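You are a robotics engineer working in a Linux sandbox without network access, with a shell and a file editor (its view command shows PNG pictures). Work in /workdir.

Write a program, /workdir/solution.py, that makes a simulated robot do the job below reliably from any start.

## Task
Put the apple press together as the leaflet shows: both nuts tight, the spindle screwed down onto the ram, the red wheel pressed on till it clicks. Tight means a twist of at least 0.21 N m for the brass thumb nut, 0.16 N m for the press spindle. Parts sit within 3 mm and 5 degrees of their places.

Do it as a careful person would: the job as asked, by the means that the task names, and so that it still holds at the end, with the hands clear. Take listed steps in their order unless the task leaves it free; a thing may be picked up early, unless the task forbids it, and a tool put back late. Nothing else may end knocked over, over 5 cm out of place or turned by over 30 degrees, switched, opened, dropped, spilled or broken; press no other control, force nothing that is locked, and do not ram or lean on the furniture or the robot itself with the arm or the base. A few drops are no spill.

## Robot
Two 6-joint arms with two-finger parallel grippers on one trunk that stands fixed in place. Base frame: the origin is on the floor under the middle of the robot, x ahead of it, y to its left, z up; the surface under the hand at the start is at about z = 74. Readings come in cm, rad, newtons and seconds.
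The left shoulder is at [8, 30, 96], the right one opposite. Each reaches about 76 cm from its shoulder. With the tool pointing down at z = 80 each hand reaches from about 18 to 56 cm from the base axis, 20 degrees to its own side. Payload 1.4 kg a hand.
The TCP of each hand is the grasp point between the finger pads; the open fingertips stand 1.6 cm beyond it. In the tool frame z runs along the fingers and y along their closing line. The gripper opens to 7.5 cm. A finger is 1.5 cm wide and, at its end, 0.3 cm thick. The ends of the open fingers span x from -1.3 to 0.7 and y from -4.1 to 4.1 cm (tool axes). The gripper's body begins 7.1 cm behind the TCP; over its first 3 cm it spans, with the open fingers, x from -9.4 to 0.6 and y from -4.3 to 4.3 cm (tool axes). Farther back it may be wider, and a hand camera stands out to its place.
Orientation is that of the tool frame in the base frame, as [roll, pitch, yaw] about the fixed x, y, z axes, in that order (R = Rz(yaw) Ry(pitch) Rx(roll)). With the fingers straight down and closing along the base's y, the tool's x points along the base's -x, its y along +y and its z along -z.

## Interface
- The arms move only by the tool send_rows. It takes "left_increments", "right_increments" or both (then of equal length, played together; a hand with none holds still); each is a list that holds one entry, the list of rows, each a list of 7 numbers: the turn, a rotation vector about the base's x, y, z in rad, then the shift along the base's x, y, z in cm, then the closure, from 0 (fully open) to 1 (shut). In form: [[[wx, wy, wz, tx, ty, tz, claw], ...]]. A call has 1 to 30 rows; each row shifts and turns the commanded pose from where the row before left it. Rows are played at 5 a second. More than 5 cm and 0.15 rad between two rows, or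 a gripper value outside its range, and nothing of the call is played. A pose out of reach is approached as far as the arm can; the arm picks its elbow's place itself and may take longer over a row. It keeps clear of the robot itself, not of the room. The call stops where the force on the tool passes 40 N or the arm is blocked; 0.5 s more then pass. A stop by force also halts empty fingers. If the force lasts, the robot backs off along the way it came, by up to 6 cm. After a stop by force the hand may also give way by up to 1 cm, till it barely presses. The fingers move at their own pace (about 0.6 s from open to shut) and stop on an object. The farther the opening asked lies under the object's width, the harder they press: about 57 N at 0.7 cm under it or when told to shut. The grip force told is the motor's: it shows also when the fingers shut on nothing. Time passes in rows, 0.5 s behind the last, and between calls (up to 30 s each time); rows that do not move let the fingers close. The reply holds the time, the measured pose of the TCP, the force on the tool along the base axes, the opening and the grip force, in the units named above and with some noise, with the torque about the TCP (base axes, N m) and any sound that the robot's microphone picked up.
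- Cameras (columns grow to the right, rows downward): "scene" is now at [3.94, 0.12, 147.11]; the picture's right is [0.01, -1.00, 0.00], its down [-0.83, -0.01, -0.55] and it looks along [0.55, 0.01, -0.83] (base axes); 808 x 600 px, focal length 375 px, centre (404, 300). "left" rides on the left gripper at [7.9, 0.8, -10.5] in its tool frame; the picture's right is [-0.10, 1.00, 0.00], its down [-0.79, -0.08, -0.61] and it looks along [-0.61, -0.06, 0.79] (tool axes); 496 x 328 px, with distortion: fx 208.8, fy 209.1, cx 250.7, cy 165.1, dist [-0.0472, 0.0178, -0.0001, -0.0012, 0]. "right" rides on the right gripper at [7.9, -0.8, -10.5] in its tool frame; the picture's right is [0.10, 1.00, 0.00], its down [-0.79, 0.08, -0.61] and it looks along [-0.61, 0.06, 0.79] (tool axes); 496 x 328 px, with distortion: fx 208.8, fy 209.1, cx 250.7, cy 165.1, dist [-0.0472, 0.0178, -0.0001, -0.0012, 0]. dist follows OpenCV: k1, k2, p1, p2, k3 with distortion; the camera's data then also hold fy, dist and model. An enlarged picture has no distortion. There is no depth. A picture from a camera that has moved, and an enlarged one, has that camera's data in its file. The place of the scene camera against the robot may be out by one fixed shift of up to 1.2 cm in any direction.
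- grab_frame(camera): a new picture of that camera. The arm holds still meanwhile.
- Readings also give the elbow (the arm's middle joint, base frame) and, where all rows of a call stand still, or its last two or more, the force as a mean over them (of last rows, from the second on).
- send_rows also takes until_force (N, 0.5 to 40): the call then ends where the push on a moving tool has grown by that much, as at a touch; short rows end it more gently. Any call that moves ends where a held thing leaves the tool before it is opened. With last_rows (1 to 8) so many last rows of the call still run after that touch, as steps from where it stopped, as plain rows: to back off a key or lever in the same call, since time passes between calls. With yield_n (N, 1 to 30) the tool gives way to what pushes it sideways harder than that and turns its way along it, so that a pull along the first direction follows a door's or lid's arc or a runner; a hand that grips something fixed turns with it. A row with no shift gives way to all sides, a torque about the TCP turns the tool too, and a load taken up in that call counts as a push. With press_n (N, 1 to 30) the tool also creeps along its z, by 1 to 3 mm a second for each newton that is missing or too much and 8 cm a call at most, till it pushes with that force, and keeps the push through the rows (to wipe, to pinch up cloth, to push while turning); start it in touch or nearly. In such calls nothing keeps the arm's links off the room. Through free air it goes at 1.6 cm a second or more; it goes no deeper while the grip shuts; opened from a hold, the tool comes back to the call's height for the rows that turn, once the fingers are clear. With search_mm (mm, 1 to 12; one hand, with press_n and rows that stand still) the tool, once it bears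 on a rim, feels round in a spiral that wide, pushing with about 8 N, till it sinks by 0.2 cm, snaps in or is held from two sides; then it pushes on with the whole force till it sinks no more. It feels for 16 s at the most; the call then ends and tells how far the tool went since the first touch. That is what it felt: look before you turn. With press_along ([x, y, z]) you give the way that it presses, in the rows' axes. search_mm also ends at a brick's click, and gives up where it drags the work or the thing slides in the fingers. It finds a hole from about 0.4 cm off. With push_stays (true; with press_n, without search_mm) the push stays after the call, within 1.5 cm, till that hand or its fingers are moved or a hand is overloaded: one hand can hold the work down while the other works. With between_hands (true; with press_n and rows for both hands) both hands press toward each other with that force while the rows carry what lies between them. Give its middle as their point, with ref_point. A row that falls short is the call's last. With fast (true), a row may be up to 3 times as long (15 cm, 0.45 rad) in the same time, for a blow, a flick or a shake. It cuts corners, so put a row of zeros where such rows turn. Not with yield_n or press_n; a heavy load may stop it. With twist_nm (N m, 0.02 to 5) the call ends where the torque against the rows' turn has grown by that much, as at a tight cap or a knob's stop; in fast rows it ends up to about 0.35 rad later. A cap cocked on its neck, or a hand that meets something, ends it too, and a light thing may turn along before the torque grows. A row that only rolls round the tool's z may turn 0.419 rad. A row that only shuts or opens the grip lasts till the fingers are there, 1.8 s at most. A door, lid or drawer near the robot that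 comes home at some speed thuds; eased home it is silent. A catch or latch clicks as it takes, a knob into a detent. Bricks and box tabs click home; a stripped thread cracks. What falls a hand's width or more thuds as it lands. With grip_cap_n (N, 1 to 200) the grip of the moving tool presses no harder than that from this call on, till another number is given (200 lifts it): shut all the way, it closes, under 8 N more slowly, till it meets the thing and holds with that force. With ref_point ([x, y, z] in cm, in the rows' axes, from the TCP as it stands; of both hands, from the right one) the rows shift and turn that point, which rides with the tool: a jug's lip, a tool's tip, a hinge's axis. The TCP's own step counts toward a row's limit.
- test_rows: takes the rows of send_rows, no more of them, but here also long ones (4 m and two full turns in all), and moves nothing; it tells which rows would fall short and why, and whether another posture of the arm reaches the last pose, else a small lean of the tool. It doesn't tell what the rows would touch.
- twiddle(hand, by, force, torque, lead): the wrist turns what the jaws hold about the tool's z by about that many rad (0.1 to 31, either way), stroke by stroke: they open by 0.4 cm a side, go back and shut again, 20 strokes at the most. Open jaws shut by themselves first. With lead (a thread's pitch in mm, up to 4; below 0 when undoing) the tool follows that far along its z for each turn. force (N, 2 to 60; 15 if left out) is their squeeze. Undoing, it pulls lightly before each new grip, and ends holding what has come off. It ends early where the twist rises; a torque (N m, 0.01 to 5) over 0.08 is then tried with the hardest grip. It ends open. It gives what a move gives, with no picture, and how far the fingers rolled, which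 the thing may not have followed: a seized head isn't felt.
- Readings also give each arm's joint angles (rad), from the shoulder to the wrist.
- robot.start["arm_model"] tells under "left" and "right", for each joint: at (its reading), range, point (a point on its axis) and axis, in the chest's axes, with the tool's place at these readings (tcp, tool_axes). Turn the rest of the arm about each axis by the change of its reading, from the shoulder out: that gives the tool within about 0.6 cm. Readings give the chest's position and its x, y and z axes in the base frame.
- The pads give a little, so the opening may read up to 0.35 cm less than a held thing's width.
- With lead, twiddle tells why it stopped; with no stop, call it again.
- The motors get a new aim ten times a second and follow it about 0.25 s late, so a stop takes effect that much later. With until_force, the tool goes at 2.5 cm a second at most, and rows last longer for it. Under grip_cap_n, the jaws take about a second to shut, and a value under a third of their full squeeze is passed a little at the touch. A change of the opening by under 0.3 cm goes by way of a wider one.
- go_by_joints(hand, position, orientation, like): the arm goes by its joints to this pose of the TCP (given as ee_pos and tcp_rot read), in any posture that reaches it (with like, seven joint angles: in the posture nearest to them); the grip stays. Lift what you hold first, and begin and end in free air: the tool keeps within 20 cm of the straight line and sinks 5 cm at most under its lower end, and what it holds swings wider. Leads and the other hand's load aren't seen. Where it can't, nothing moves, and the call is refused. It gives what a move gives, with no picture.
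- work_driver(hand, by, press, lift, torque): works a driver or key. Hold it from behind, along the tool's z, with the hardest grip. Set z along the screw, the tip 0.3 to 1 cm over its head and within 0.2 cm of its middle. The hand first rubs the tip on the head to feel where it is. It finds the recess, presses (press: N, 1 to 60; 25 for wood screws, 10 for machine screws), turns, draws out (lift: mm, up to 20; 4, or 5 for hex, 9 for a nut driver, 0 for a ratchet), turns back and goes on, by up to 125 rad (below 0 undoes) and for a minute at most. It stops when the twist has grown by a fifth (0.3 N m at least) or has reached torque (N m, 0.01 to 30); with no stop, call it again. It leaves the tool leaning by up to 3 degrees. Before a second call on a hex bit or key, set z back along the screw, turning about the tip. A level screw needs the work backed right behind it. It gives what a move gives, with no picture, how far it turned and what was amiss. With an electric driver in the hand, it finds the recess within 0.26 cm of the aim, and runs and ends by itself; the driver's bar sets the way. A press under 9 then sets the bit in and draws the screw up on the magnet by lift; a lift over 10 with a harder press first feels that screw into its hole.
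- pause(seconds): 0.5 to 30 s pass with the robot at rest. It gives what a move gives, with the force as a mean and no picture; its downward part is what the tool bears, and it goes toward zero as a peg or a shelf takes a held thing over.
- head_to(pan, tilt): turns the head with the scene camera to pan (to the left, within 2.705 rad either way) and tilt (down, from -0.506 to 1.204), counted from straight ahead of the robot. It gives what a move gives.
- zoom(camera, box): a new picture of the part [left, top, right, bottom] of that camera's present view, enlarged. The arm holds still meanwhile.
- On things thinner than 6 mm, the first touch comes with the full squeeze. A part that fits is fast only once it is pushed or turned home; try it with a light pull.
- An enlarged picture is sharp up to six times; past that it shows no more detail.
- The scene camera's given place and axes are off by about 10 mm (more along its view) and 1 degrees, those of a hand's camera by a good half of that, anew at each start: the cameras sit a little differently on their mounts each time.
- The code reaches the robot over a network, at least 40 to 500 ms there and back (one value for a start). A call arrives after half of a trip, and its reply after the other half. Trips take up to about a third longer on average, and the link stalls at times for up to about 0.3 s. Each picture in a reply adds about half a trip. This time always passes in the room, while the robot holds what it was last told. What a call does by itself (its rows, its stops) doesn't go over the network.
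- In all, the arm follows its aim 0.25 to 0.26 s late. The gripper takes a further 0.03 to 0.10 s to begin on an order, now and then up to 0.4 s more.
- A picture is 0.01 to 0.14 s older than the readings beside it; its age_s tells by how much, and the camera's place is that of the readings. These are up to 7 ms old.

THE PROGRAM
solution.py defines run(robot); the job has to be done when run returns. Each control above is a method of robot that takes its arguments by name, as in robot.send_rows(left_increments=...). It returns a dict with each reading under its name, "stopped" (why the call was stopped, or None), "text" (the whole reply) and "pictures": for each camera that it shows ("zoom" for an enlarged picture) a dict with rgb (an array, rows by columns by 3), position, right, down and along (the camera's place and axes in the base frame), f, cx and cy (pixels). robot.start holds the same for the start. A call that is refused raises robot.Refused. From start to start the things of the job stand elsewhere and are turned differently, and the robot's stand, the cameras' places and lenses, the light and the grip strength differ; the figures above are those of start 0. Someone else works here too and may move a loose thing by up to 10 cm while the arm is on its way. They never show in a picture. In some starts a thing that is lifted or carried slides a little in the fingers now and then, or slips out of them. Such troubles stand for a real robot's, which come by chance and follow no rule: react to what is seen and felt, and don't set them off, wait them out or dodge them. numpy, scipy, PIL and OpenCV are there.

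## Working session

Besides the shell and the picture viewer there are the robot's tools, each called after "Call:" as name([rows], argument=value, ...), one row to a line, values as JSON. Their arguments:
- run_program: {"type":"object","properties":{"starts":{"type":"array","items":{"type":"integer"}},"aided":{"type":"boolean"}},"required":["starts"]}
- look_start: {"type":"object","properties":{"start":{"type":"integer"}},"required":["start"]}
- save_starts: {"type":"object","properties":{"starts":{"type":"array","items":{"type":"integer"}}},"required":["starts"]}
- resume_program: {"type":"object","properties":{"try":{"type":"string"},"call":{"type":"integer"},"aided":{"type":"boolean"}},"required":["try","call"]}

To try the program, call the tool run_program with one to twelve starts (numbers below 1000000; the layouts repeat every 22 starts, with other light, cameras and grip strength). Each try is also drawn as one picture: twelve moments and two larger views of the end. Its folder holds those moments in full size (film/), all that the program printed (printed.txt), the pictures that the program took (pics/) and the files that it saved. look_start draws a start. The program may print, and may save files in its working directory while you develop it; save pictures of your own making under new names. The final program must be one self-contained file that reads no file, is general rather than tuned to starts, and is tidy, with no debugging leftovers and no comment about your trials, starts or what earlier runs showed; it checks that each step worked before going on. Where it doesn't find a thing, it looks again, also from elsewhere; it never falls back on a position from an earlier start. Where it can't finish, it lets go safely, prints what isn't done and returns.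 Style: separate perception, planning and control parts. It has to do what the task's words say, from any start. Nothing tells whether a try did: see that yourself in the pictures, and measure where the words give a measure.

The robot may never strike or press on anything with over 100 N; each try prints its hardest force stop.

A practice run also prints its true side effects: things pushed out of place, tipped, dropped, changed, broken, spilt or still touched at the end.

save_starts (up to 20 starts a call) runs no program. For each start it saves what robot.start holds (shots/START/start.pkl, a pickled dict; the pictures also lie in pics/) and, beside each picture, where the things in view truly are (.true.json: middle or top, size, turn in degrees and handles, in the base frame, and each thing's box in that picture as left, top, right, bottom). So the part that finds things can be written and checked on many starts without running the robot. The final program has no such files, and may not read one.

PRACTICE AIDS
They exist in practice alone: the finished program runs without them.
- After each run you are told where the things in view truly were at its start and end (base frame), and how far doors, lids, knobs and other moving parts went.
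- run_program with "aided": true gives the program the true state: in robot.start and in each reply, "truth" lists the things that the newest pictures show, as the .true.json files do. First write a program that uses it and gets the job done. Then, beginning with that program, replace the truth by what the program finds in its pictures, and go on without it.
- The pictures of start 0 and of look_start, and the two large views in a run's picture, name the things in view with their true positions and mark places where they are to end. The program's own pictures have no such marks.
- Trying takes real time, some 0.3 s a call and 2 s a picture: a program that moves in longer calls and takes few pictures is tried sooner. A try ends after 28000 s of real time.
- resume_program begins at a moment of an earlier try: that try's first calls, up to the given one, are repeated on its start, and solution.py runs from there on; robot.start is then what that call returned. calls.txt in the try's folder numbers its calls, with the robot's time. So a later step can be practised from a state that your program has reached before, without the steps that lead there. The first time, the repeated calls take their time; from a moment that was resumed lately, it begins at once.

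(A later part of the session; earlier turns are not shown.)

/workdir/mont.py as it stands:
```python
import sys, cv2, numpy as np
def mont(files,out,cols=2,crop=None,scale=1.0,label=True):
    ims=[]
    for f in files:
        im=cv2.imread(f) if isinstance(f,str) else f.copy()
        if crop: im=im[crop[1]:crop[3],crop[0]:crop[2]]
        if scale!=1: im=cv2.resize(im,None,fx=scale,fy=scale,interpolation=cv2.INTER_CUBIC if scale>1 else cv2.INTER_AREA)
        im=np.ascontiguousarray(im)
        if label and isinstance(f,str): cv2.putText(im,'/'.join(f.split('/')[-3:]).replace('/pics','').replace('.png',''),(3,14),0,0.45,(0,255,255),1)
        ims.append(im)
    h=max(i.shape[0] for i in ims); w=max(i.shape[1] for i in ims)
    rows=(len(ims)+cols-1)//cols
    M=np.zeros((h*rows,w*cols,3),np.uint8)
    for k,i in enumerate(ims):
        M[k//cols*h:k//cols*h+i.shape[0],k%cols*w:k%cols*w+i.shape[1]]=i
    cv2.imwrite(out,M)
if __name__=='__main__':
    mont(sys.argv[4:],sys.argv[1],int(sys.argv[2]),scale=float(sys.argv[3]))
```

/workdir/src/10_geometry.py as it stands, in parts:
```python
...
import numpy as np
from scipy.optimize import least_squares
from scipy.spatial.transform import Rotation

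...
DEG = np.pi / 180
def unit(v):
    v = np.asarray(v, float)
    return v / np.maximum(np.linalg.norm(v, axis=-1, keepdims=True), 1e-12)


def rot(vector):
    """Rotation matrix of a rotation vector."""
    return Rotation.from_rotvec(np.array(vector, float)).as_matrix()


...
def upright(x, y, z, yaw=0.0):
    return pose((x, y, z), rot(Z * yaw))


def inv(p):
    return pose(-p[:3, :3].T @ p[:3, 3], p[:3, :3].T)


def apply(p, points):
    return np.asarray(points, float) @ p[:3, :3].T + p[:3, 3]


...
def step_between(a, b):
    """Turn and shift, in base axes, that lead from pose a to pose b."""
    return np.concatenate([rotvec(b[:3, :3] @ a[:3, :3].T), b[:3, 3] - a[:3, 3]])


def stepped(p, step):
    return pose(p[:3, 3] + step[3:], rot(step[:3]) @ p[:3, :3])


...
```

View /workdir/v/a.png

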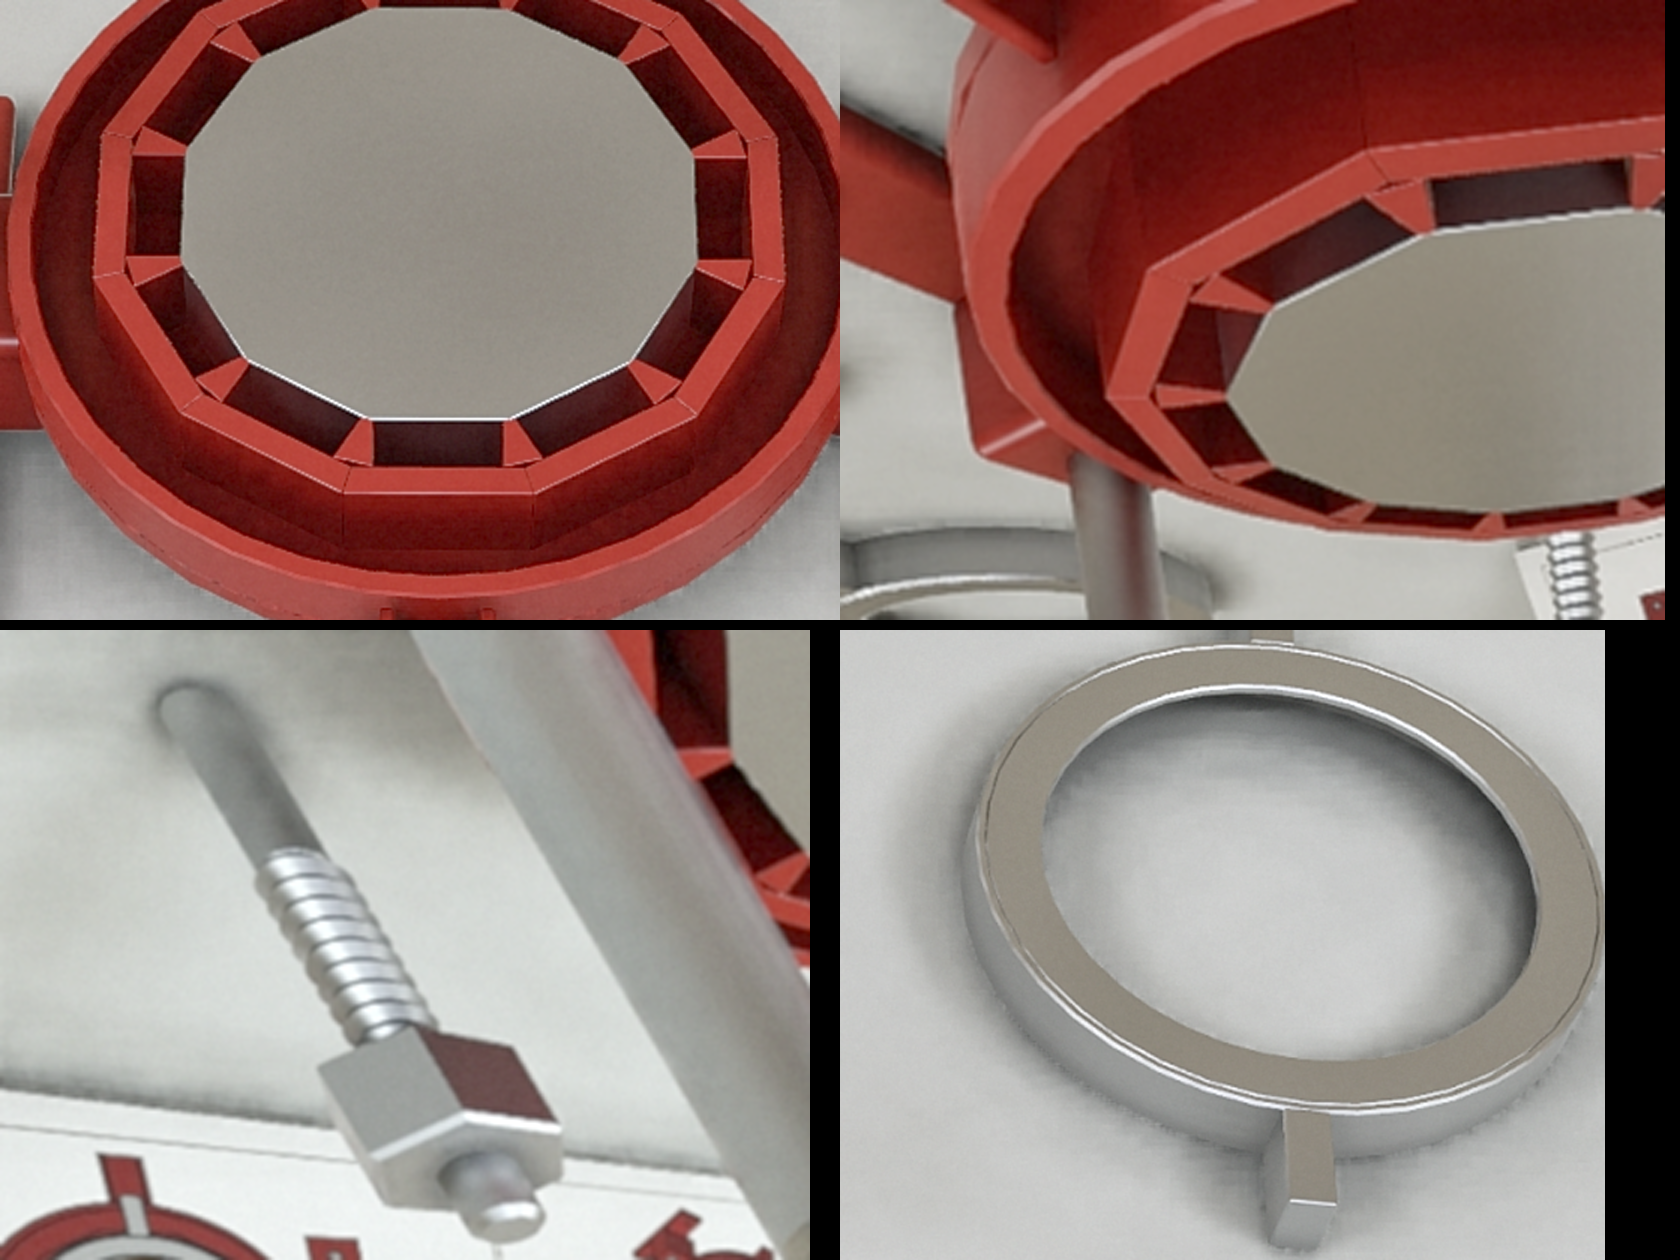

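```bash
cd /workdir; cat > src/20_solids.py <<'EOF'


RED, WOOD, BRASS, STEEL, BLACK, ROBOT, TABLE, ROOM = range(8)


class Solid:
    """A convex piece or a tube, in the frame of the body that it belongs to."""

    def __init__(self, material, low, high, at):
        self.material = material
        self.at = np.eye(4) if at is None else at
        self.from_body = inv(self.at)
        self.centre = apply(self.at, (np.asarray(low) + high) / 2)
        self.reach = np.linalg.norm(np.asarray(high) - low) / 2


class Hull(Solid):
    """The convex hull of some corners."""

    def __init__(self, material, corners, at=None):
        self.corners = np.array(corners, float)
        super().__init__(material, self.corners.min(0), self.corners.max(0), at)
        planes = ConvexHull(self.corners).equations
        self.planes = planes[np.sort(np.unique(planes.round(5) + 0.0, axis=0, return_index=True)[1])]
        touches = np.abs(self.corners @ self.planes[:, :3].T + self.planes[:, 3]) < 1e-4
        self.sides = [(i, j) for i, j in itertools.combinations(range(len(self.corners)), 2)
                      if np.sum(touches[i] & touches[j]) >= 2]

    def distance(self, points):
        return (apply(self.from_body, points) @ self.planes[:, :3].T + self.planes[:, 3]).max(-1)

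    def hit(self, eye, rays):
        """Distance along each ray to the surface (inf for a miss) and the normal there."""
        normals = self.planes[:, :3] @ self.at[:3, :3].T
        height = self.planes[:, :3] @ apply(self.from_body, eye) + self.planes[:, 3]
        slope = rays @ normals.T
        t = -height / np.where(np.abs(slope) < 1e-9, 1e-9, slope)
        entering = np.where(slope <= -1e-9, t, -np.inf)
        enter, leave = entering.max(1), np.where(slope > -1e-9, t, np.inf).min(1)
        return np.where((enter < leave) & (enter > 0), enter, np.inf), normals[entering.argmax(1)]

    def edges(self, eye, spacing):
        """Points along the edges, and the edges' directions."""
        points, tangents = [], []
        for i, j in self.sides:
            side = self.corners[j] - self.corners[i]
            count = int(np.linalg.norm(side) / spacing + 0.3)
            points.append(self.corners[i] + np.outer((np.arange(count) + 0.5) / max(count, 1), side))
            tangents.append(np.tile(unit(side), (count, 1)))
        return apply(self.at, np.vstack(points)), np.vstack(tangents) @ self.at[:3, :3].T


class Tube(Solid):
    """A cylinder along z, with or without a bore."""

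    def __init__(self, material, radius, bottom, top, bore=0.0, at=None):
        super().__init__(material, (-radius, -radius, bottom), (radius, radius, top), at)
        self.radius, self.bore, self.bottom, self.top = radius, bore, bottom, top
        self.reach = np.hypot(radius, (top - bottom) / 2)

    def distance(self, points):
        p = apply(self.from_body, points)
        r = np.hypot(p[..., 0], p[..., 1])
        side = np.maximum(r - self.radius, self.bore - r) if self.bore else r - self.radius
        ends = np.maximum(p[..., 2] - self.top, self.bottom - p[..., 2])
        return np.where((side > 0) & (ends > 0), np.hypot(side, ends), np.maximum(side, ends))

    def hit(self, eye, rays):
        eye, rays = apply(self.from_body, eye), rays @ self.at[:3, :3]
        above = eye[2] > self.top
        t = ((self.top if above else self.bottom) - eye[2]) / np.where(rays[:, 2] == 0, 1e-9, rays[:, 2])
        r = np.linalg.norm(eye[:2] + t[:, None] * rays[:, :2], axis=1)
        best = np.where((t > 0) & (r < self.radius) & (r >= self.bore), t, np.inf)
        normals = np.tile(Z if above else -Z, (len(rays), 1))
        a, b = np.maximum(np.sum(rays[:, :2] ** 2, 1), 1e-12), rays[:, :2] @ eye[:2]
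        for radius, sign in ((self.radius, 1), (self.bore, -1))[:2 if self.bore else 1]:
            square = b ** 2 - a * (eye[:2] @ eye[:2] - radius ** 2)
            t = (-b - sign * np.sqrt(np.maximum(square, 0))) / a
            p = eye + t[:, None] * rays
            nearer = (square > 0) & (t > 0) & (t < best) & (p[:, 2] > self.bottom) & (p[:, 2] < self.top)
            best[nearer] = t[nearer]
            normals[nearer] = sign * p[nearer] * (1, 1, 0) / radius
        return best, normals @ self.at[:3, :3].T

    def edges(self, eye, spacing):
        eye = apply(self.from_body, eye)
        points, tangents = [], []
        for radius in (self.radius, self.bore)[:2 if self.bore else 1]:
            ring = circle(1, max(8, int(2 * np.pi * radius / spacing)))
            for height in (self.bottom, self.top):
                points.append(radius * ring + height * Z)
                tangents.append(np.cross(Z, ring))
        count = int((self.top - self.bottom) / spacing + 0.3)
        away = np.hypot(eye[0], eye[1])
        for sign in (-1, 1) if away > self.radius and count else ():
            angle = np.arctan2(eye[1], eye[0]) + sign * np.arccos(self.radius / away)
            heights = self.bottom + (np.arange(count) + 0.5) / count * (self.top - self.bottom)
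            points.append(self.radius * heading(angle) + np.outer(heights, Z))
            tangents.append(np.tile(Z, (count, 1)))
        return apply(self.at, np.vstack(points)), np.vstack(tangents) @ self.at[:3, :3].T


def heading(angle):
    return np.stack([np.cos(angle), np.sin(angle), np.zeros_like(angle)], -1)


def circle(radius, count, start=0.0):
    return radius * heading(start + np.arange(count) * 2 * np.pi / count)


def prism(material, outline, bottom, top, at=None):
    return Hull(material, [(p[0], p[1], z) for z in (bottom, top) for p in outline], at)


def box(material, xs, ys, zs, at=None):
    return Hull(material, list(itertools.product(xs, ys, zs)), at)


class Body:
    """A rigid thing: its solids, its pose in its parent's frame and the covariance of that pose."""

    def __init__(self, name, solids, local=None, parent=None, cov=None):
        self.name, self.solids, self.parent = name, solids, parent
        self.local = np.eye(4) if local is None else local
        self.cov = cov

    @property
    def pose(self):
        return self.local if self.parent is None else self.parent.pose @ self.local

    @property
    def position(self):
        return self.pose[:3, 3]

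    def lineage(self):
        return [self] + (self.parent.lineage() if self.parent else [])

    def attach(self, parent):
        """Hand the body over to another parent without moving it."""
        where = self.pose
        self.parent = parent
        self.local = where if parent is None else inv(parent.pose) @ where


def spread(turn, shift):
    """Covariance of a pose from its standard deviations in degrees and cm."""
    return np.diag(np.concatenate([np.ones(3) * np.asarray(turn) * DEG, np.ones(3) * shift]) ** 2)
EOF
sed -i 's/^from scipy.spatial.transform import Rotation/from scipy.spatial import ConvexHull\nfrom scipy.spatial.transform import Rotation/' src/10_geometry.py
cat > src/40_edges.py <<'EOF'


# =============================================================================
# Perception: fitting the models' edges to pictures
# =============================================================================

def ramp(value, low, high):
    return np.clip((value - low) / (high - low), 0, 1)


def material_odds(rgb):
    """How well each colour suits each material (first axis), from 0 to 1."""
    r, g, b = np.moveaxis(rgb, -1, 0)
    value = np.maximum(np.maximum(r, g), b)
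    coloured = ramp((r - b) / (value + 0.06), 0.26, 0.42)
    yellowish = ramp((g - b) / np.maximum(r - b, 0.02), 0.2, 0.36)
    dark = ramp(value, 0.42, 0.24) * (1 - coloured)
    wood = coloured * yellowish
    red = np.maximum(coloured * (1 - yellowish), ramp(value, 0.14, 0.08))
    return np.stack([red, wood, np.maximum(wood, 0.5 * dark), 1 - 0.85 * coloured, np.maximum(dark, ramp(value, 0.3, 0.15)),
                     dark, (1 - coloured) * ramp(value, 0.1, 0.3), np.full_like(r, 0.8)])


class View:
    """One picture without distortion, and the camera body that it was taken from."""

    def __init__(self, picture, camera):
        self.image = np.asarray(picture["rgb"], np.float32) / 255
        self.f = float(picture["f"])
        self.centre = np.array([picture["cx"], picture["cy"]], float) - 0.5
        self.size = np.array(self.image.shape[1::-1])
        self.camera = camera

    def project(self, points):
        """Pixels and depths of points."""
        p = apply(inv(self.camera.pose), points)
        return self.centre + self.f * p[..., :2] / np.maximum(p[..., 2:], 1e-3), p[..., 2]

    def rays(self, pixels):
        flat = (np.asarray(pixels, float) - self.centre) / self.f
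        return unit(np.concatenate([flat, np.ones(flat.shape[:-1] + (1,))], -1)) @ self.camera.pose[:3, :3].T

    def on_plane(self, pixels, height):
        eye, rays = self.camera.position, self.rays(pixels)
        return eye + rays * ((height - eye[2]) / np.minimum(rays[..., 2], -1e-3))[..., None]

    def shows(self, points, border=4):
        pixels, depth = self.project(points)
        return (depth > 2) & np.all((pixels > border) & (pixels < self.size - 1 - border), -1)

    def sample(self, pixels):
        flat = pixels.reshape(len(pixels), -1, 2).astype(np.float32)
        colours = cv2.remap(self.image, flat[..., 0], flat[..., 1], cv2.INTER_LINEAR, borderMode=cv2.BORDER_REPLICATE)
        return colours.reshape(pixels.shape[:-1] + (3,))


def cast(bodies, eye, rays):
    """Distance, material, normal and body number of what each ray meets first."""
    depth, material = np.full(len(rays), np.inf), np.full(len(rays), ROOM)
    normal, owner = np.zeros((len(rays), 3)), np.full(len(rays), -1)
    for number, body in enumerate(bodies):
        if not body.solids:
            continue
        where = body.pose
        local_eye, local_rays = apply(inv(where), eye), rays @ where[:3, :3]
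        offsets = np.array([s.centre for s in body.solids]) - local_eye
        limits = np.sum(offsets ** 2, 1) - np.array([s.reach for s in body.solids]) ** 2
        near = (local_rays @ offsets.T > np.sqrt(np.maximum(limits, 0))) | (limits < 0)
        for k in np.flatnonzero(near.any(0)):
            chosen = np.flatnonzero(near[:, k])
            t, normals = body.solids[k].hit(local_eye, local_rays[chosen])
            first = t < depth[chosen]
            chosen = chosen[first]
            depth[chosen], normal[chosen] = t[first], normals[first] @ where[:3, :3].T
            material[chosen], owner[chosen] = body.solids[k].material, number
    return depth, material, normal, owner


class Edges:
    """The edge points of some bodies that a view should show, with what lies on their two sides."""

    def __init__(self, view, targets, bodies, spacing):
        eye = view.camera.position
        points, tangents, owner = [], [], []
        for number, body in enumerate(targets):
            local_eye = apply(inv(body.pose), eye)
            for solid in body.solids:
                step = max(spacing * np.linalg.norm(solid.centre - local_eye) / view.f, 0.15)
                p, t = solid.edges(local_eye, step)
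                points.append(apply(body.pose, p))
                tangents.append(t @ body.pose[:3, :3].T)
                owner.append(np.full(len(p), number))
        points, tangents, owner = np.vstack(points), np.vstack(tangents), np.concatenate(owner)
        sight = unit(points - eye)
        keep = np.flatnonzero(view.shows(points) & (np.abs(np.sum(sight * tangents, 1)) < 0.98))
        length = np.linalg.norm(points[keep] - eye, axis=1)
        keep = keep[cast(bodies, eye, sight[keep])[0] > length - 0.08]
        across = unit(np.cross(sight[keep], tangents[keep]))
        sides = [cast(bodies, eye, unit(sight[keep] + sign * 1.6 / view.f * across)) for sign in (-1, 1)]
        (depth_a, material_a, normal_a, _), (depth_b, material_b, normal_b, _) = sides
        length = np.linalg.norm(points[keep] - eye, axis=1)
        gap = np.abs(np.minimum(depth_a, 1e3) - np.minimum(depth_b, 1e3))
        real = (material_a != material_b) | (np.sum(normal_a * normal_b, 1) < 0.6) | (gap > 1.5)
        real &= np.minimum(depth_a, depth_b) > length - 1.2
        self.index = keep[real]
        self.points, self.owner = points[self.index], owner[self.index]
        self.materials = np.stack([material_a[real], material_b[real]], 1)
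        self.pixels, self.depth = view.project(self.points)
        along = unit(view.project(self.points + 0.01 * tangents[self.index])[0] - self.pixels)
        self.normals = along[:, ::-1] * (1, -1)
        ahead = view.project(self.points + 0.01 * across[real])[0] - self.pixels
        self.normals *= np.sign(np.sum(ahead * self.normals, 1))[:, None]
        scale = view.f / self.depth[:, None]
        slant = np.sum(self.normals * (self.pixels - view.centre), 1, keepdims=True) / view.f
        self.gradient = (scale * np.hstack([self.normals, -slant])) @ view.camera.pose[:3, :3].T

    def search(self, view, reach, count=4):
        """Offsets and weights of the likeliest picture edges within reach pixels across each point."""
        steps = np.arange(-reach - 3, reach + 4)
        line = self.pixels[:, None] + steps[:, None] * self.normals[:, None]
        along = 1.3 * self.normals[:, None, ::-1] * (1, -1)
        colours = (view.sample(line - along) + view.sample(line) + view.sample(line + along)) / 3
        change = np.linalg.norm(colours[:, 2:] - colours[:, :-2], axis=-1)
        before, middle, after = change[:, 1:-3], change[:, 2:-2], change[:, 3:-1]
        odds = material_odds(colours)
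        rows = np.arange(len(line))
        first, second = odds[self.materials[:, 0], rows], odds[self.materials[:, 1], rows]
        suits = (0.04 + 0.96 * np.maximum(first[:, :-6], first[:, 1:-5])) \
            * (0.04 + 0.96 * np.maximum(second[:, 6:], second[:, 5:-1]))
        faint = 0.03 + 0.05 * colours[:, 3:-3].mean(-1)
        inside = np.all((line[:, 3:-3] > 1) & (line[:, 3:-3] < view.size - 2), -1)
        weight = middle ** 2 / (middle ** 2 + (2 * faint) ** 2) * suits * inside \
            * ((middle >= before) & (middle > after) & (middle > 0.6 * faint))
        offset = steps[3:-3] + 0.5 * (before - after) / np.minimum(before - 2 * middle + after, -1e-6)
        best = np.argsort(-weight, 1)[:, :count]
        weights = np.take_along_axis(weight, best, 1)
        return np.where(weights > 0, np.take_along_axis(offset, best, 1), 0), weights


class Fit:
    """Moves the free bodies, within their covariances, till the targets' edges meet those in the views."""

    OUTLIER = 0.06
    REDUNDANCY = 6.0

    def __init__(self, views, targets, bodies, free, passes=3):
        self.views, self.targets, self.bodies, self.free = views, targets, bodies, free
        self.start = [body.local for body in free]
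        self.root = block_diag(*[np.linalg.cholesky(body.cov + 1e-12 * np.eye(6)) for body in free])
        self.state = np.zeros(len(self.root))
        self.cov = np.eye(len(self.root))
        self.support = {body: 0.0 for body in targets}
        self.seen = {body: 0 for body in targets}
        self.random = np.random.default_rng(0)
        doubt = np.eye(len(self.root))
        for turn in range(passes):
            if not self._measure(doubt, 9 if turn == 0 else 6):
                break
            self.state = self._seek(doubt) if turn == 0 else self._settle(self.state, (3, 2, 1.4, 1, 1, 1))
            self._place()
            self._judge()
            doubt = 4 * self.cov + 0.01 * np.eye(len(self.root))

    def _measure(self, doubt, spacing):
        """Linearise every edge point's offset and look for picture edges near it."""
        parts = []
        for view in self.views:
            edges = Edges(view, self.targets, self.bodies, spacing)
            if len(edges.points) < 3:
                continue
            jacobian = np.hstack([self._slopes(view, edges, body) for body in self.free]) @ self.root
            deviation = np.sqrt(np.sum(jacobian @ doubt * jacobian, 1))
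            reach = int(np.clip(3 * np.percentile(deviation, 80) + 3, 5, 90))
            offsets, weights = edges.search(view, reach, 7 if reach > 12 else 3)
            noise = np.hypot(0.5, 0.025 * view.f / edges.depth)
            parts.append((jacobian, offsets + (jacobian @ self.state)[:, None], weights, noise, edges.owner))
        if parts:
            width = max(part[1].shape[1] for part in parts)
            self.jacobian, self.noise, self.owner = (np.concatenate([p[k] for p in parts]) for k in (0, 3, 4))
            self.offsets, self.weights = (
                np.vstack([np.pad(p[k], ((0, 0), (0, width - p[k].shape[1]))) for p in parts]) for k in (1, 2))
        return bool(parts)

    def _slopes(self, view, edges, body):
        moves = np.array([body in target.lineage() for target in self.targets], float)[edges.owner]
        moves -= body in view.camera.lineage()
        axes = np.eye(3) if body.parent is None else body.parent.pose[:3, :3]
        turning = np.cross(edges.points - body.position, edges.gradient)
        return moves[:, None] * np.hstack([turning @ axes, edges.gradient @ axes])

    def _matches(self, state, width):
        errors = self.offsets - (self.jacobian @ state)[:, None]
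        return errors, self.weights * np.exp(-0.5 * (errors / width[:, None]) ** 2)

    def _score(self, state):
        matches = self._matches(state, 1.5 * self.noise)[1].max(1)
        return np.sum(np.log1p(matches / self.OUTLIER)) / self.REDUNDANCY - 0.5 * state @ state

    def _settle(self, state, widths):
        for width in widths:
            sigma = self.noise * width
            errors, matches = self._matches(state, 1.5 * sigma)
            shares = matches / (self.OUTLIER + matches.sum(1, keepdims=True)) / (sigma ** 2 * self.REDUNDANCY)[:, None]
            self.information = (self.jacobian.T * shares.sum(1)) @ self.jacobian + np.eye(len(state))
            state = state + np.linalg.solve(self.information, self.jacobian.T @ np.sum(shares * errors, 1) - state)
        return state

    def _seek(self, doubt):
        """Try many states at random, and settle the most promising ones."""
        rows = self.random.permutation(len(self.noise))[:300]
        jacobian, offsets, weights = self.jacobian[rows], self.offsets[rows], self.weights[rows]
        width = np.maximum(0.2 * np.linalg.norm(jacobian, axis=1), 1.5 * self.noise[rows])
        states = self.random.standard_normal((1200, len(self.state))) * self.random.uniform(0.4, 1.4, (1200, 1))
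        for shrink in (0.25, 0.12, 0):
            errors = ((offsets - (states @ jacobian.T)[..., None]) / width[:, None]).astype(np.float32)
            scores = np.log1p((weights * np.exp(-0.5 * errors ** 2)).max(2) / 0.2).sum(1) - 0.5 * np.sum(states ** 2, 1)
            best = states[np.argsort(-scores)[:12]]
            states = np.vstack([best, np.repeat(best, 30, 0) + shrink * self.random.standard_normal((360, len(doubt)))])
            width = np.maximum(0.6 * width, 1.5 * self.noise[rows])
        coarse = max(np.median(width / self.noise[rows]), 2)
        schedule = np.concatenate([np.geomspace(coarse, 1, 8), [1, 1]])
        settled = [self._settle(state, schedule) for state in [self.state, *best[:8]]]
        return self._settle(max(settled, key=self._score), (1,))

    def _place(self):
        for body, start, step in zip(self.free, self.start, (self.root @ self.state).reshape(-1, 6)):
            body.local = stepped(start, step)

    def _judge(self):
        self.cov = np.linalg.inv(self.information)
        found = self._matches(self.state, 2 * self.noise)[1].max(1) > 0.12
        for number, body in enumerate(self.targets):
            own = found[self.owner == number]
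            self.seen[body], self.support[body] = int(own.sum()), float(own.sum() / max(len(own), 1))

    def covariance(self, body):
        k = 6 * self.free.index(body)
        return (self.root @ self.cov @ self.root.T)[k:k + 6, k:k + 6]

    def undo(self):
        for body, start in zip(self.free, self.start):
            body.local = start
EOF
sed -i 's/^from scipy.optimize import least_squares/from scipy.linalg import block_diag/' src/10_geometry.py
cat > dev/dims.py <<'EOF'
import pickle,sys,time
for f in ('10_geometry','20_solids','30_kinematics','40_edges'): exec(open(f'/workdir/src/{f}.py').read())
sys.path.insert(0,'/workdir')
from mont import mont
np.set_printoptions(precision=3,suppress=True,linewidth=160)
def campose(p):
    R=np.array([p['right'],p['down'],p['along']]).T
    u,_,vt=np.linalg.svd(R); return pose(p['position'],u@vt)
def draw(view,targets,bodies,scale=1,spacing=4):
    im=(view.image[...,::-1]*255).astype('uint8')
    im=cv2.resize(im,None,fx=scale,fy=scale,interpolation=cv2.INTER_CUBIC)
    e=Edges(view,targets,bodies,spacing)
    if len(e.pixels)==0: return im
    o,w=e.search(view,4,2); ok=((np.abs(o)<1.5)&(w>.12)).any(1)
    for p,k in zip(e.pixels,ok):
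        q=(p+.5)*scale-.5
        cv2.circle(im,(int(round(q[0]*16)),int(round(q[1]*16))),10,(0,255,0) if k else (255,0,255),-1,cv2.LINE_AA,4)
    return im
D=dict(core=5.1,top=3.0,wall_in=6.45,wall_out=7.1,wedge_r=6.35,slot=1.38,tray=8.8,tray_in=8.4,tray_top=2.6,floor=0.8,
 post_y=11.0,post_r=0.8,post_top=17.0,stud_r=0.4,stud_top=21.0,blk_x=2.0,blk_y=13.0,blk_top=3.9,foot_x=7.5,foot_y0=9.5,foot_top=0.6,spout=12.0,spout_y=1.1,spout_top=1.8)
def press(d):
    d=type('d',(),d)
    k=np.tan(15*DEG)
    S=[prism(STEEL,circle(d.core/np.cos(15*DEG),12,15*DEG),d.top-0.05,d.top),prism(RED,circle((d.core-.01)/np.cos(15*DEG),12,15*DEG),0,d.top-0.05),
       Tube(RED,d.tray,0,d.tray_top,d.tray_in),Tube(RED,d.tray_in+.1,0,d.floor),box(RED,(-d.spout,-d.tray_in),(-d.spout_y,d.spout_y),(0.5,d.spout_top))]
    for i in range(12):
        at=upright(0,0,0,i*30*DEG)
        S.append(prism(RED,[(r,s*k*r) for r in (d.wall_in,d.wall_out) for s in(-1,1)],0,d.top,at))
        b=rot(Z*30*DEG)@(d.wedge_r,-d.slot,0)
        S.append(prism(RED,[(d.slot/k,d.slot),(d.wedge_r,d.slot),b[:2]],0,d.top,at))
    for s in (-1,1):
        at=pose((0,s*d.post_y,0))
        S+=[Tube(STEEL,d.post_r,d.blk_top,d.post_top,at=at),Tube(STEEL,d.stud_r,d.post_top,d.stud_top,at=at),
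            box(RED,(-d.blk_x,d.blk_x),(s*d.tray_in,s*d.blk_y),(0,d.blk_top)),box(RED,(-d.foot_x,d.foot_x),(s*d.foot_y0,s*d.blk_y),(0,d.foot_top))]
    return S
P=pickle.load(open('/workdir/dev/photos0.pkl','rb'))
table=Body('table',[box(TABLE,(20,100),(-70,70),(70,74))])
EOF
cat > dev/t1.py <<'EOF'
exec(open('/workdir/dev/dims.py').read())
pr=Body('press',press(D),upright(55.8,-0.6,74),cov=spread((1,1,3),1.5))
cam=Body('cam',[],campose(P[1]))
v=View(P[1],cam)
t=time.time();f=Fit([v],[pr],[pr,table],[pr]);print(time.time()-t,f.support.values(),f.seen.values(),pr.local)
ims=[draw(v,[pr],[pr,table],1.2)]
for i in (27,23,34):
    c=Body('c',[],campose(P[i]),cov=spread(3,1.5)); v=View(P[i],c)
    t=time.time();f=Fit([v],[pr],[pr,table],[c]);print(time.time()-t,f.support.values(),f.seen.values(),step_between(f.start[0],c.local))
    ims.append(draw(v,[pr],[pr,table],2))
mont(ims,'/workdir/v/a.png',2)
EOF
python3 dev/t1.py
```

```text
0.30745506286621094 dict_values([0.5144897102057959]) dict_values([1225]) [[ 1.     0.019 -0.013 54.229]
 [-0.019  1.    -0.004 -0.683]
 [ 0.013  0.004  1.    76.171]
 [ 0.     0.     0.     1.   ]]
0.12134718894958496 dict_values([0.48939929328621906]) dict_values([277]) [ 0.052  0.06  -0.019  1.462  2.548 -0.541]
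0.13291096687316895 dict_values([0.5594795539033457]) dict_values([301]) [ 0.086  0.05  -0.009  1.904  0.982  0.621]
0.1453690528869629 dict_values([0.6]) dict_values([414]) [-0.019  0.018  0.027  2.813 -1.697 -1.326]
```

View /workdir/v/a.png

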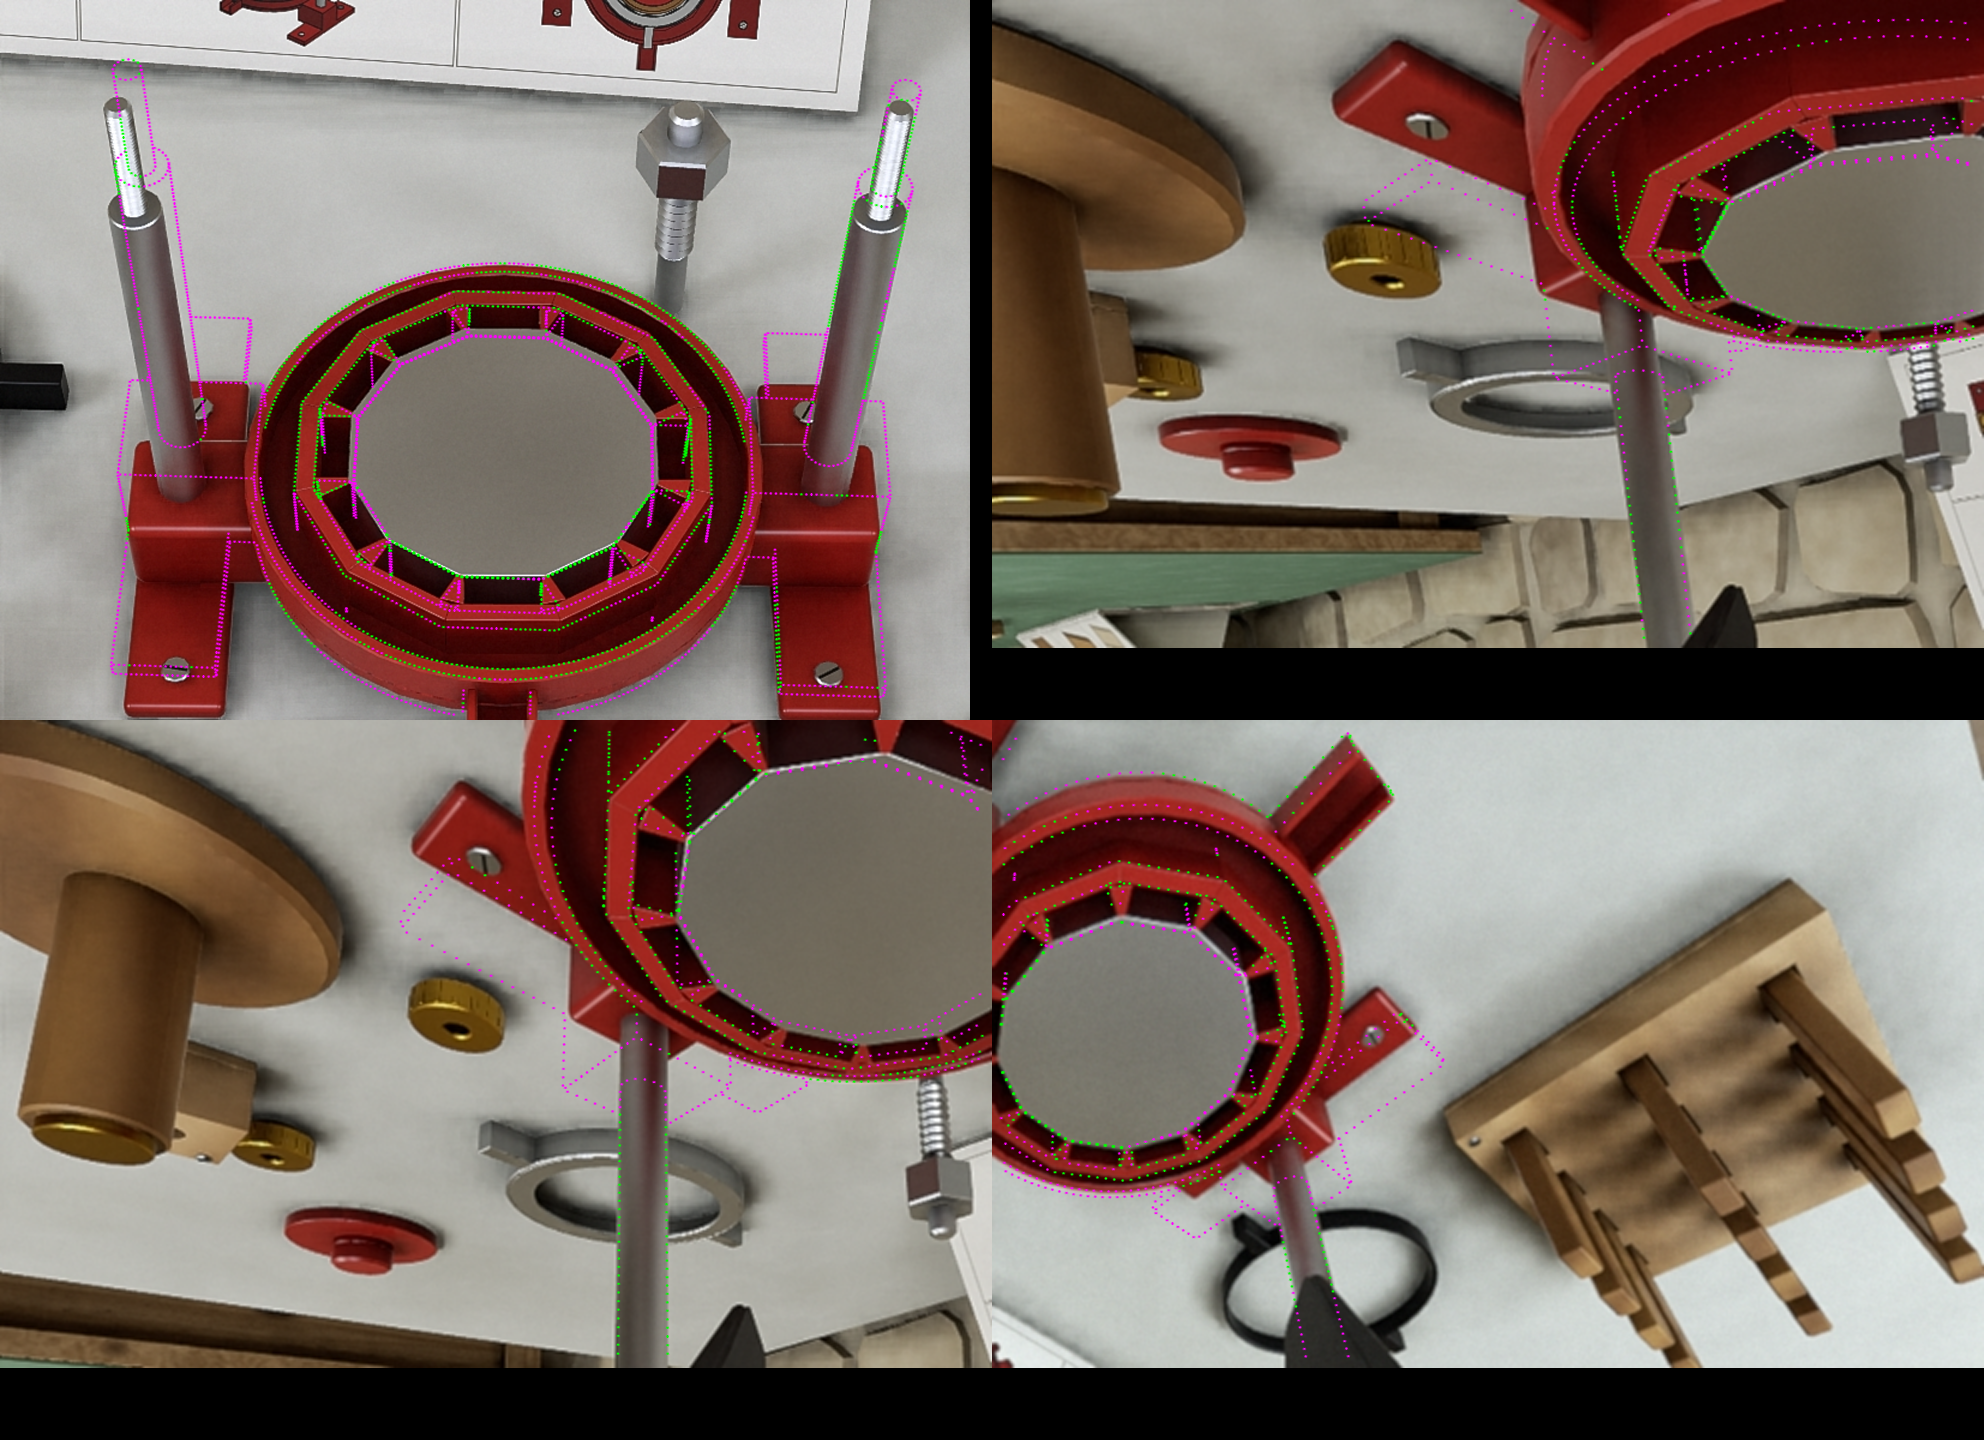

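```bash
cd /workdir; cat >> dev/dims.py <<'EOF'
def rawpoints(view,targets,spacing,steps=None):
    eye=view.camera.position;pts=[];st=[];k=0
    for b in targets:
        le=apply(inv(b.pose),eye)
        for s in b.solids:
            step=max(spacing*np.linalg.norm(s.centre-le)/view.f,0.15) if steps is None else steps[k]
            k+=1;st.append(step);pts.append(apply(b.pose,s.edges(le,step)[0]))
    return np.vstack(pts),st
def dimfit(makers,D,keys,views,targets,bodies,free,reaches=(12,8,6,4,3,3),sig=0.5,verbose=True):
    """makers: {body: fn(D)}"""
    D0=dict(D);start=[b.local for b in free]
    root=block_diag(*([np.linalg.cholesky(b.cov+1e-12*np.eye(6)) for b in free]+[sig*np.eye(len(keys))]))
    state=np.zeros(len(root));nb=6*len(free)
    dummy=Fit.__new__(Fit);dummy.targets=targets
    def rebuild(d):
        for b,fn in makers.items(): b.solids=fn(d)
    for reach in reaches:
        rebuild(D);E=[Edges(v,targets,bodies,4.003) for v in views];base=[rawpoints(v,targets,4.003) for v in views]
        Jd=[np.zeros((len(e.points),len(keys))) for e in E]
        for k,key in enumerate(keys):
            d=dict(D);d[key]+=1e-6;rebuild(d)
            for v,e,b,j in zip(views,E,base,Jd):
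                p=rawpoints(v,targets,4.003,b[1])[0]
                if len(p)==len(b[0]): j[:,k]=np.clip(np.sum((p-b[0])[e.index]*e.gradient,1)/1e-6,-500,500)
        rebuild(D);J=[];O=[];W=[];N=[]
        for v,e,j in zip(views,E,Jd):
            if len(e.points)<3: continue
            jj=np.hstack([dummy._slopes(v,e,b) for b in free]+[j])@root
            o,w=e.search(v,reach,3);J.append(jj);O.append(o+(jj@state)[:,None]);W.append(w);N.append(np.hypot(.5,.02*v.f/e.depth))
        dummy.jacobian,dummy.offsets,dummy.weights,dummy.noise=np.vstack(J),np.vstack(O),np.vstack(W),np.concatenate(N)
        state=dummy._settle(state,list(np.geomspace(max(reach/2.5,1),1,10))+[1]*4)
        x=root@state
        for b,s,st in zip(free,start,x[:nb].reshape(-1,6)): b.local=stepped(s,st)
        for k,key in enumerate(keys): D[key]=D0[key]+x[nb+k]
    rebuild(D)
    sd=np.sqrt(np.diag(root@np.linalg.inv(dummy.information)@root.T))[nb:]
    if verbose: print('support %.2f'%np.mean(dummy._matches(state,2*dummy.noise)[1].max(1)>.12),', '.join('%s=%.3f(%.0f)'%(k,D[k],1000*s) for k,s in zip(keys,sd)))
def stave(d=None): return [box(WOOD,(-.5,.5),(-1.2,1.2),(0,10))]
def lugs(d,m,p): return [box(m,(s*(d[p+'r']-.05),s*d[p+'lug']),(-d[p+'w'],d[p+'w']),(d[p+'l0'],d[p+'l1'])) for s in (-1,1)]
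def bhoop(d): return [Tube(BLACK,d['bh_r'],0,d['bh_h'],d['bh_in'])]+lugs(d,BLACK,'bh_')
def fhoop(d): return [Tube(STEEL,d['fh_r'],0,d['fh_h'],d['fh_in']),Tube(STEEL,d['fh_r']-.02,d['fh_f'],d['fh_h']-.001,d['fh_lip'])]+lugs(d,STEEL,'fh_')
def ram(d): return [Tube(WOOD,d['ram_r'],0,d['ram_h']),Tube(WOOD,d['stem_r'],d['ram_h'],d['stem_h']),Tube(BRASS,d['cap_r'],d['stem_h'],d['cap_h'])]
def beam(d): return [box(WOOD,(-d['bm_x'],d['bm_x']),(-d['bm_y'],d['bm_y']),(0,d['bm_h'])),Tube(BRASS,d['bush_r'],d['bm_h'],d['bush_h'],d['bush_in'])]+[Tube(BLACK,d['hole_r'],d['bm_h'],d['bm_h']+.005,at=pose((s*d['hole_x'],0,0))) for s in(-1,1)]
def nut(d): return [Tube(BRASS,d['nut_r'],0,d['nut_h'],d['nut_in'])]
def wheel(d): return [Tube(RED,d['wh_r'],0,d['wh_h']),Tube(RED,d['hub_r'],d['wh_h'],d['hub_h'])]
def spindle(d): return [Tube(STEEL,d['sp_r'],0,d['sp_t0']),Tube(STEEL,d['sp_tr'],d['sp_t0'],d['sp_h0']),prism(STEEL,circle(d['sp_af']/np.cos(30*DEG),6),d['sp_h0'],d['sp_h1']),Tube(STEEL,d['sp_pr'],d['sp_h1'],d['sp_top'])]
def block(d): return [box(WOOD,(-d['bl_x'],d['bl_x']),(-d['bl_y'],d['bl_y']),(0,d['bl_h'])),Tube(BLACK,d['bl_r'],d['bl_h'],d['bl_h']+.005)]
def rack(d): return [box(WOOD,(-d['rk_x'],d['rk_x']),(-d['rk_y'],d['rk_y']),(0,d['rk_h']))]
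D.update(bh_r=6.65,bh_in=6.4,bh_h=1.6,bh_lug=9,bh_w=.5,bh_l0=0,bh_l1=1.6,fh_r=6.65,fh_in=6.4,fh_h=1.6,fh_f=1.35,fh_lip=5.3,fh_lug=9,fh_w=.5,fh_l0=0,fh_l1=1.6,
 ram_r=4.9,ram_h=1.4,stem_r=1.4,stem_h=9.5,cap_r=1.2,cap_h=9.8,bm_x=12.8,bm_y=1.8,bm_h=2.8,bush_r=1.5,bush_h=3.2,bush_in=.7,hole_r=.48,hole_x=10.6,
 nut_r=1.6,nut_h=1.2,nut_in=.42,wh_r=4,wh_h=.7,hub_r=1.5,hub_h=2.3,sp_r=.5,sp_t0=4,sp_tr=.62,sp_h0=7.5,sp_af=1.35,sp_h1=9.5,sp_pr=.5,sp_top=10.7,bl_x=2.2,bl_y=2.2,bl_h=4,bl_r=.65,rk_x=8,rk_y=9.3,rk_h=2.4)
EOF
cat > dev/t2.py <<'EOF'
exec(open('/workdir/dev/dims.py').read())
cam=Body('cam',[],campose(P[1]),cov=spread(1.2,1.2))
V={i:View(P[i],cam) for i in range(9)}
st=[Body('s',stave(),upright(x,y,74.6)) for x in (34.3,39.5,44.7) for y in (20.7,24.9,29.1,33.3)]
tb=spread((0,0,.4),(.04,.04,0))
bh=Body('bh',bhoop(D),upright(58.7,24.9,74,89*DEG),cov=tb);fh=Body('fh',fhoop(D),upright(63.2,-29.2,74,173*DEG),cov=tb)
rm=Body('ram',ram(D),upright(40.4,-19.7,74),cov=tb);bm=Body('beam',beam(D),upright(30.8,-25.8,74,90*DEG),cov=tb)
rk=Body('rack',rack(D),upright(39.5,27,74))
T=st+[bh,fh,rm,bm];B=T+[rk,table]
f=Fit([V[0]],T,B,[cam]);print(step_between(f.start[0],cam.local),f.support.values())
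keys=[k for k in D if k[:2] in('bh','fh','ra','st','ca','bm','bu','ho','rk') and k not in('stud_r','stud_top','bh_l0','fh_l0','fh_in','fh_f')]
dimfit({bh:bhoop,fh:fhoop,rm:ram,bm:beam,rk:rack},D,keys,[V[i] for i in (2,3,4,5,6)],T+[rk],B,[cam,bh,fh,rm,bm],sig=.2)
print(step_between(f.start[0],cam.local))
pickle.dump((cam.local,D),open('/workdir/dev/cam0.pkl','wb'))
mont([draw(V[i],T+[rk],B) for i in (2,3,4,5)],'/workdir/v/a.png',2)
v=V[1]
# manual points on the press (picture 1, coordinates at 1.2x)
for n,p,z in [('footL front bottom',(125,717),74),('footR front bottom',(878,722),74),('footL back top',(248,384),74.6),('spindle',(670,310),74)]:
    print(n,v.on_plane(np.array(p)/1.2,z))
EOF
python3 dev/t2.py
```

```text
[ 0.007 -0.003 -0.001 -0.358  0.197 -2.247] dict_values([1.0, 0.9615384615384616, 1.0, 0.9615384615384616, 0.8695652173913043, 0.8846153846153846, 1.0, 0.9565217391304348, 0.8421052631578947, 0.7391304347826086, 0.7391304347826086, 0.7391304347826086, 0.972972972972973, 0.9925925925925926, 0.9622641509433962, 0.936])
support 0.79 bh_r=6.620(5), bh_in=6.339(5), bh_h=1.428(10), bh_lug=9.019(11), bh_w=0.475(8), bh_l1=1.489(15), fh_r=6.436(3), fh_h=1.364(6), fh_lip=5.235(4), fh_lug=8.923(20), fh_w=0.485(6), fh_l1=1.312(20), ram_r=4.910(5), ram_h=1.232(19), stem_r=1.481(4), stem_h=9.101(24), cap_r=1.156(8), cap_h=9.596(27), bm_x=12.761(11), bm_y=1.793(4), bm_h=2.588(20), bush_r=1.477(6), bush_h=3.117(25), bush_in=0.774(9), hole_r=0.472(8), hole_x=10.760(12), rk_x=7.725(6), rk_y=9.027(6), rk_h=1.951(14)
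[ 0.012 -0.001  0.    -0.216 -0.192 -2.306]
footL front bottom [45.126 12.528 74.   ]
footR front bottom [ 45.11  -12.598  74.   ]
footL back top [58.792  9.197 74.6  ]
spindle [62.835 -6.278 74.   ]
```

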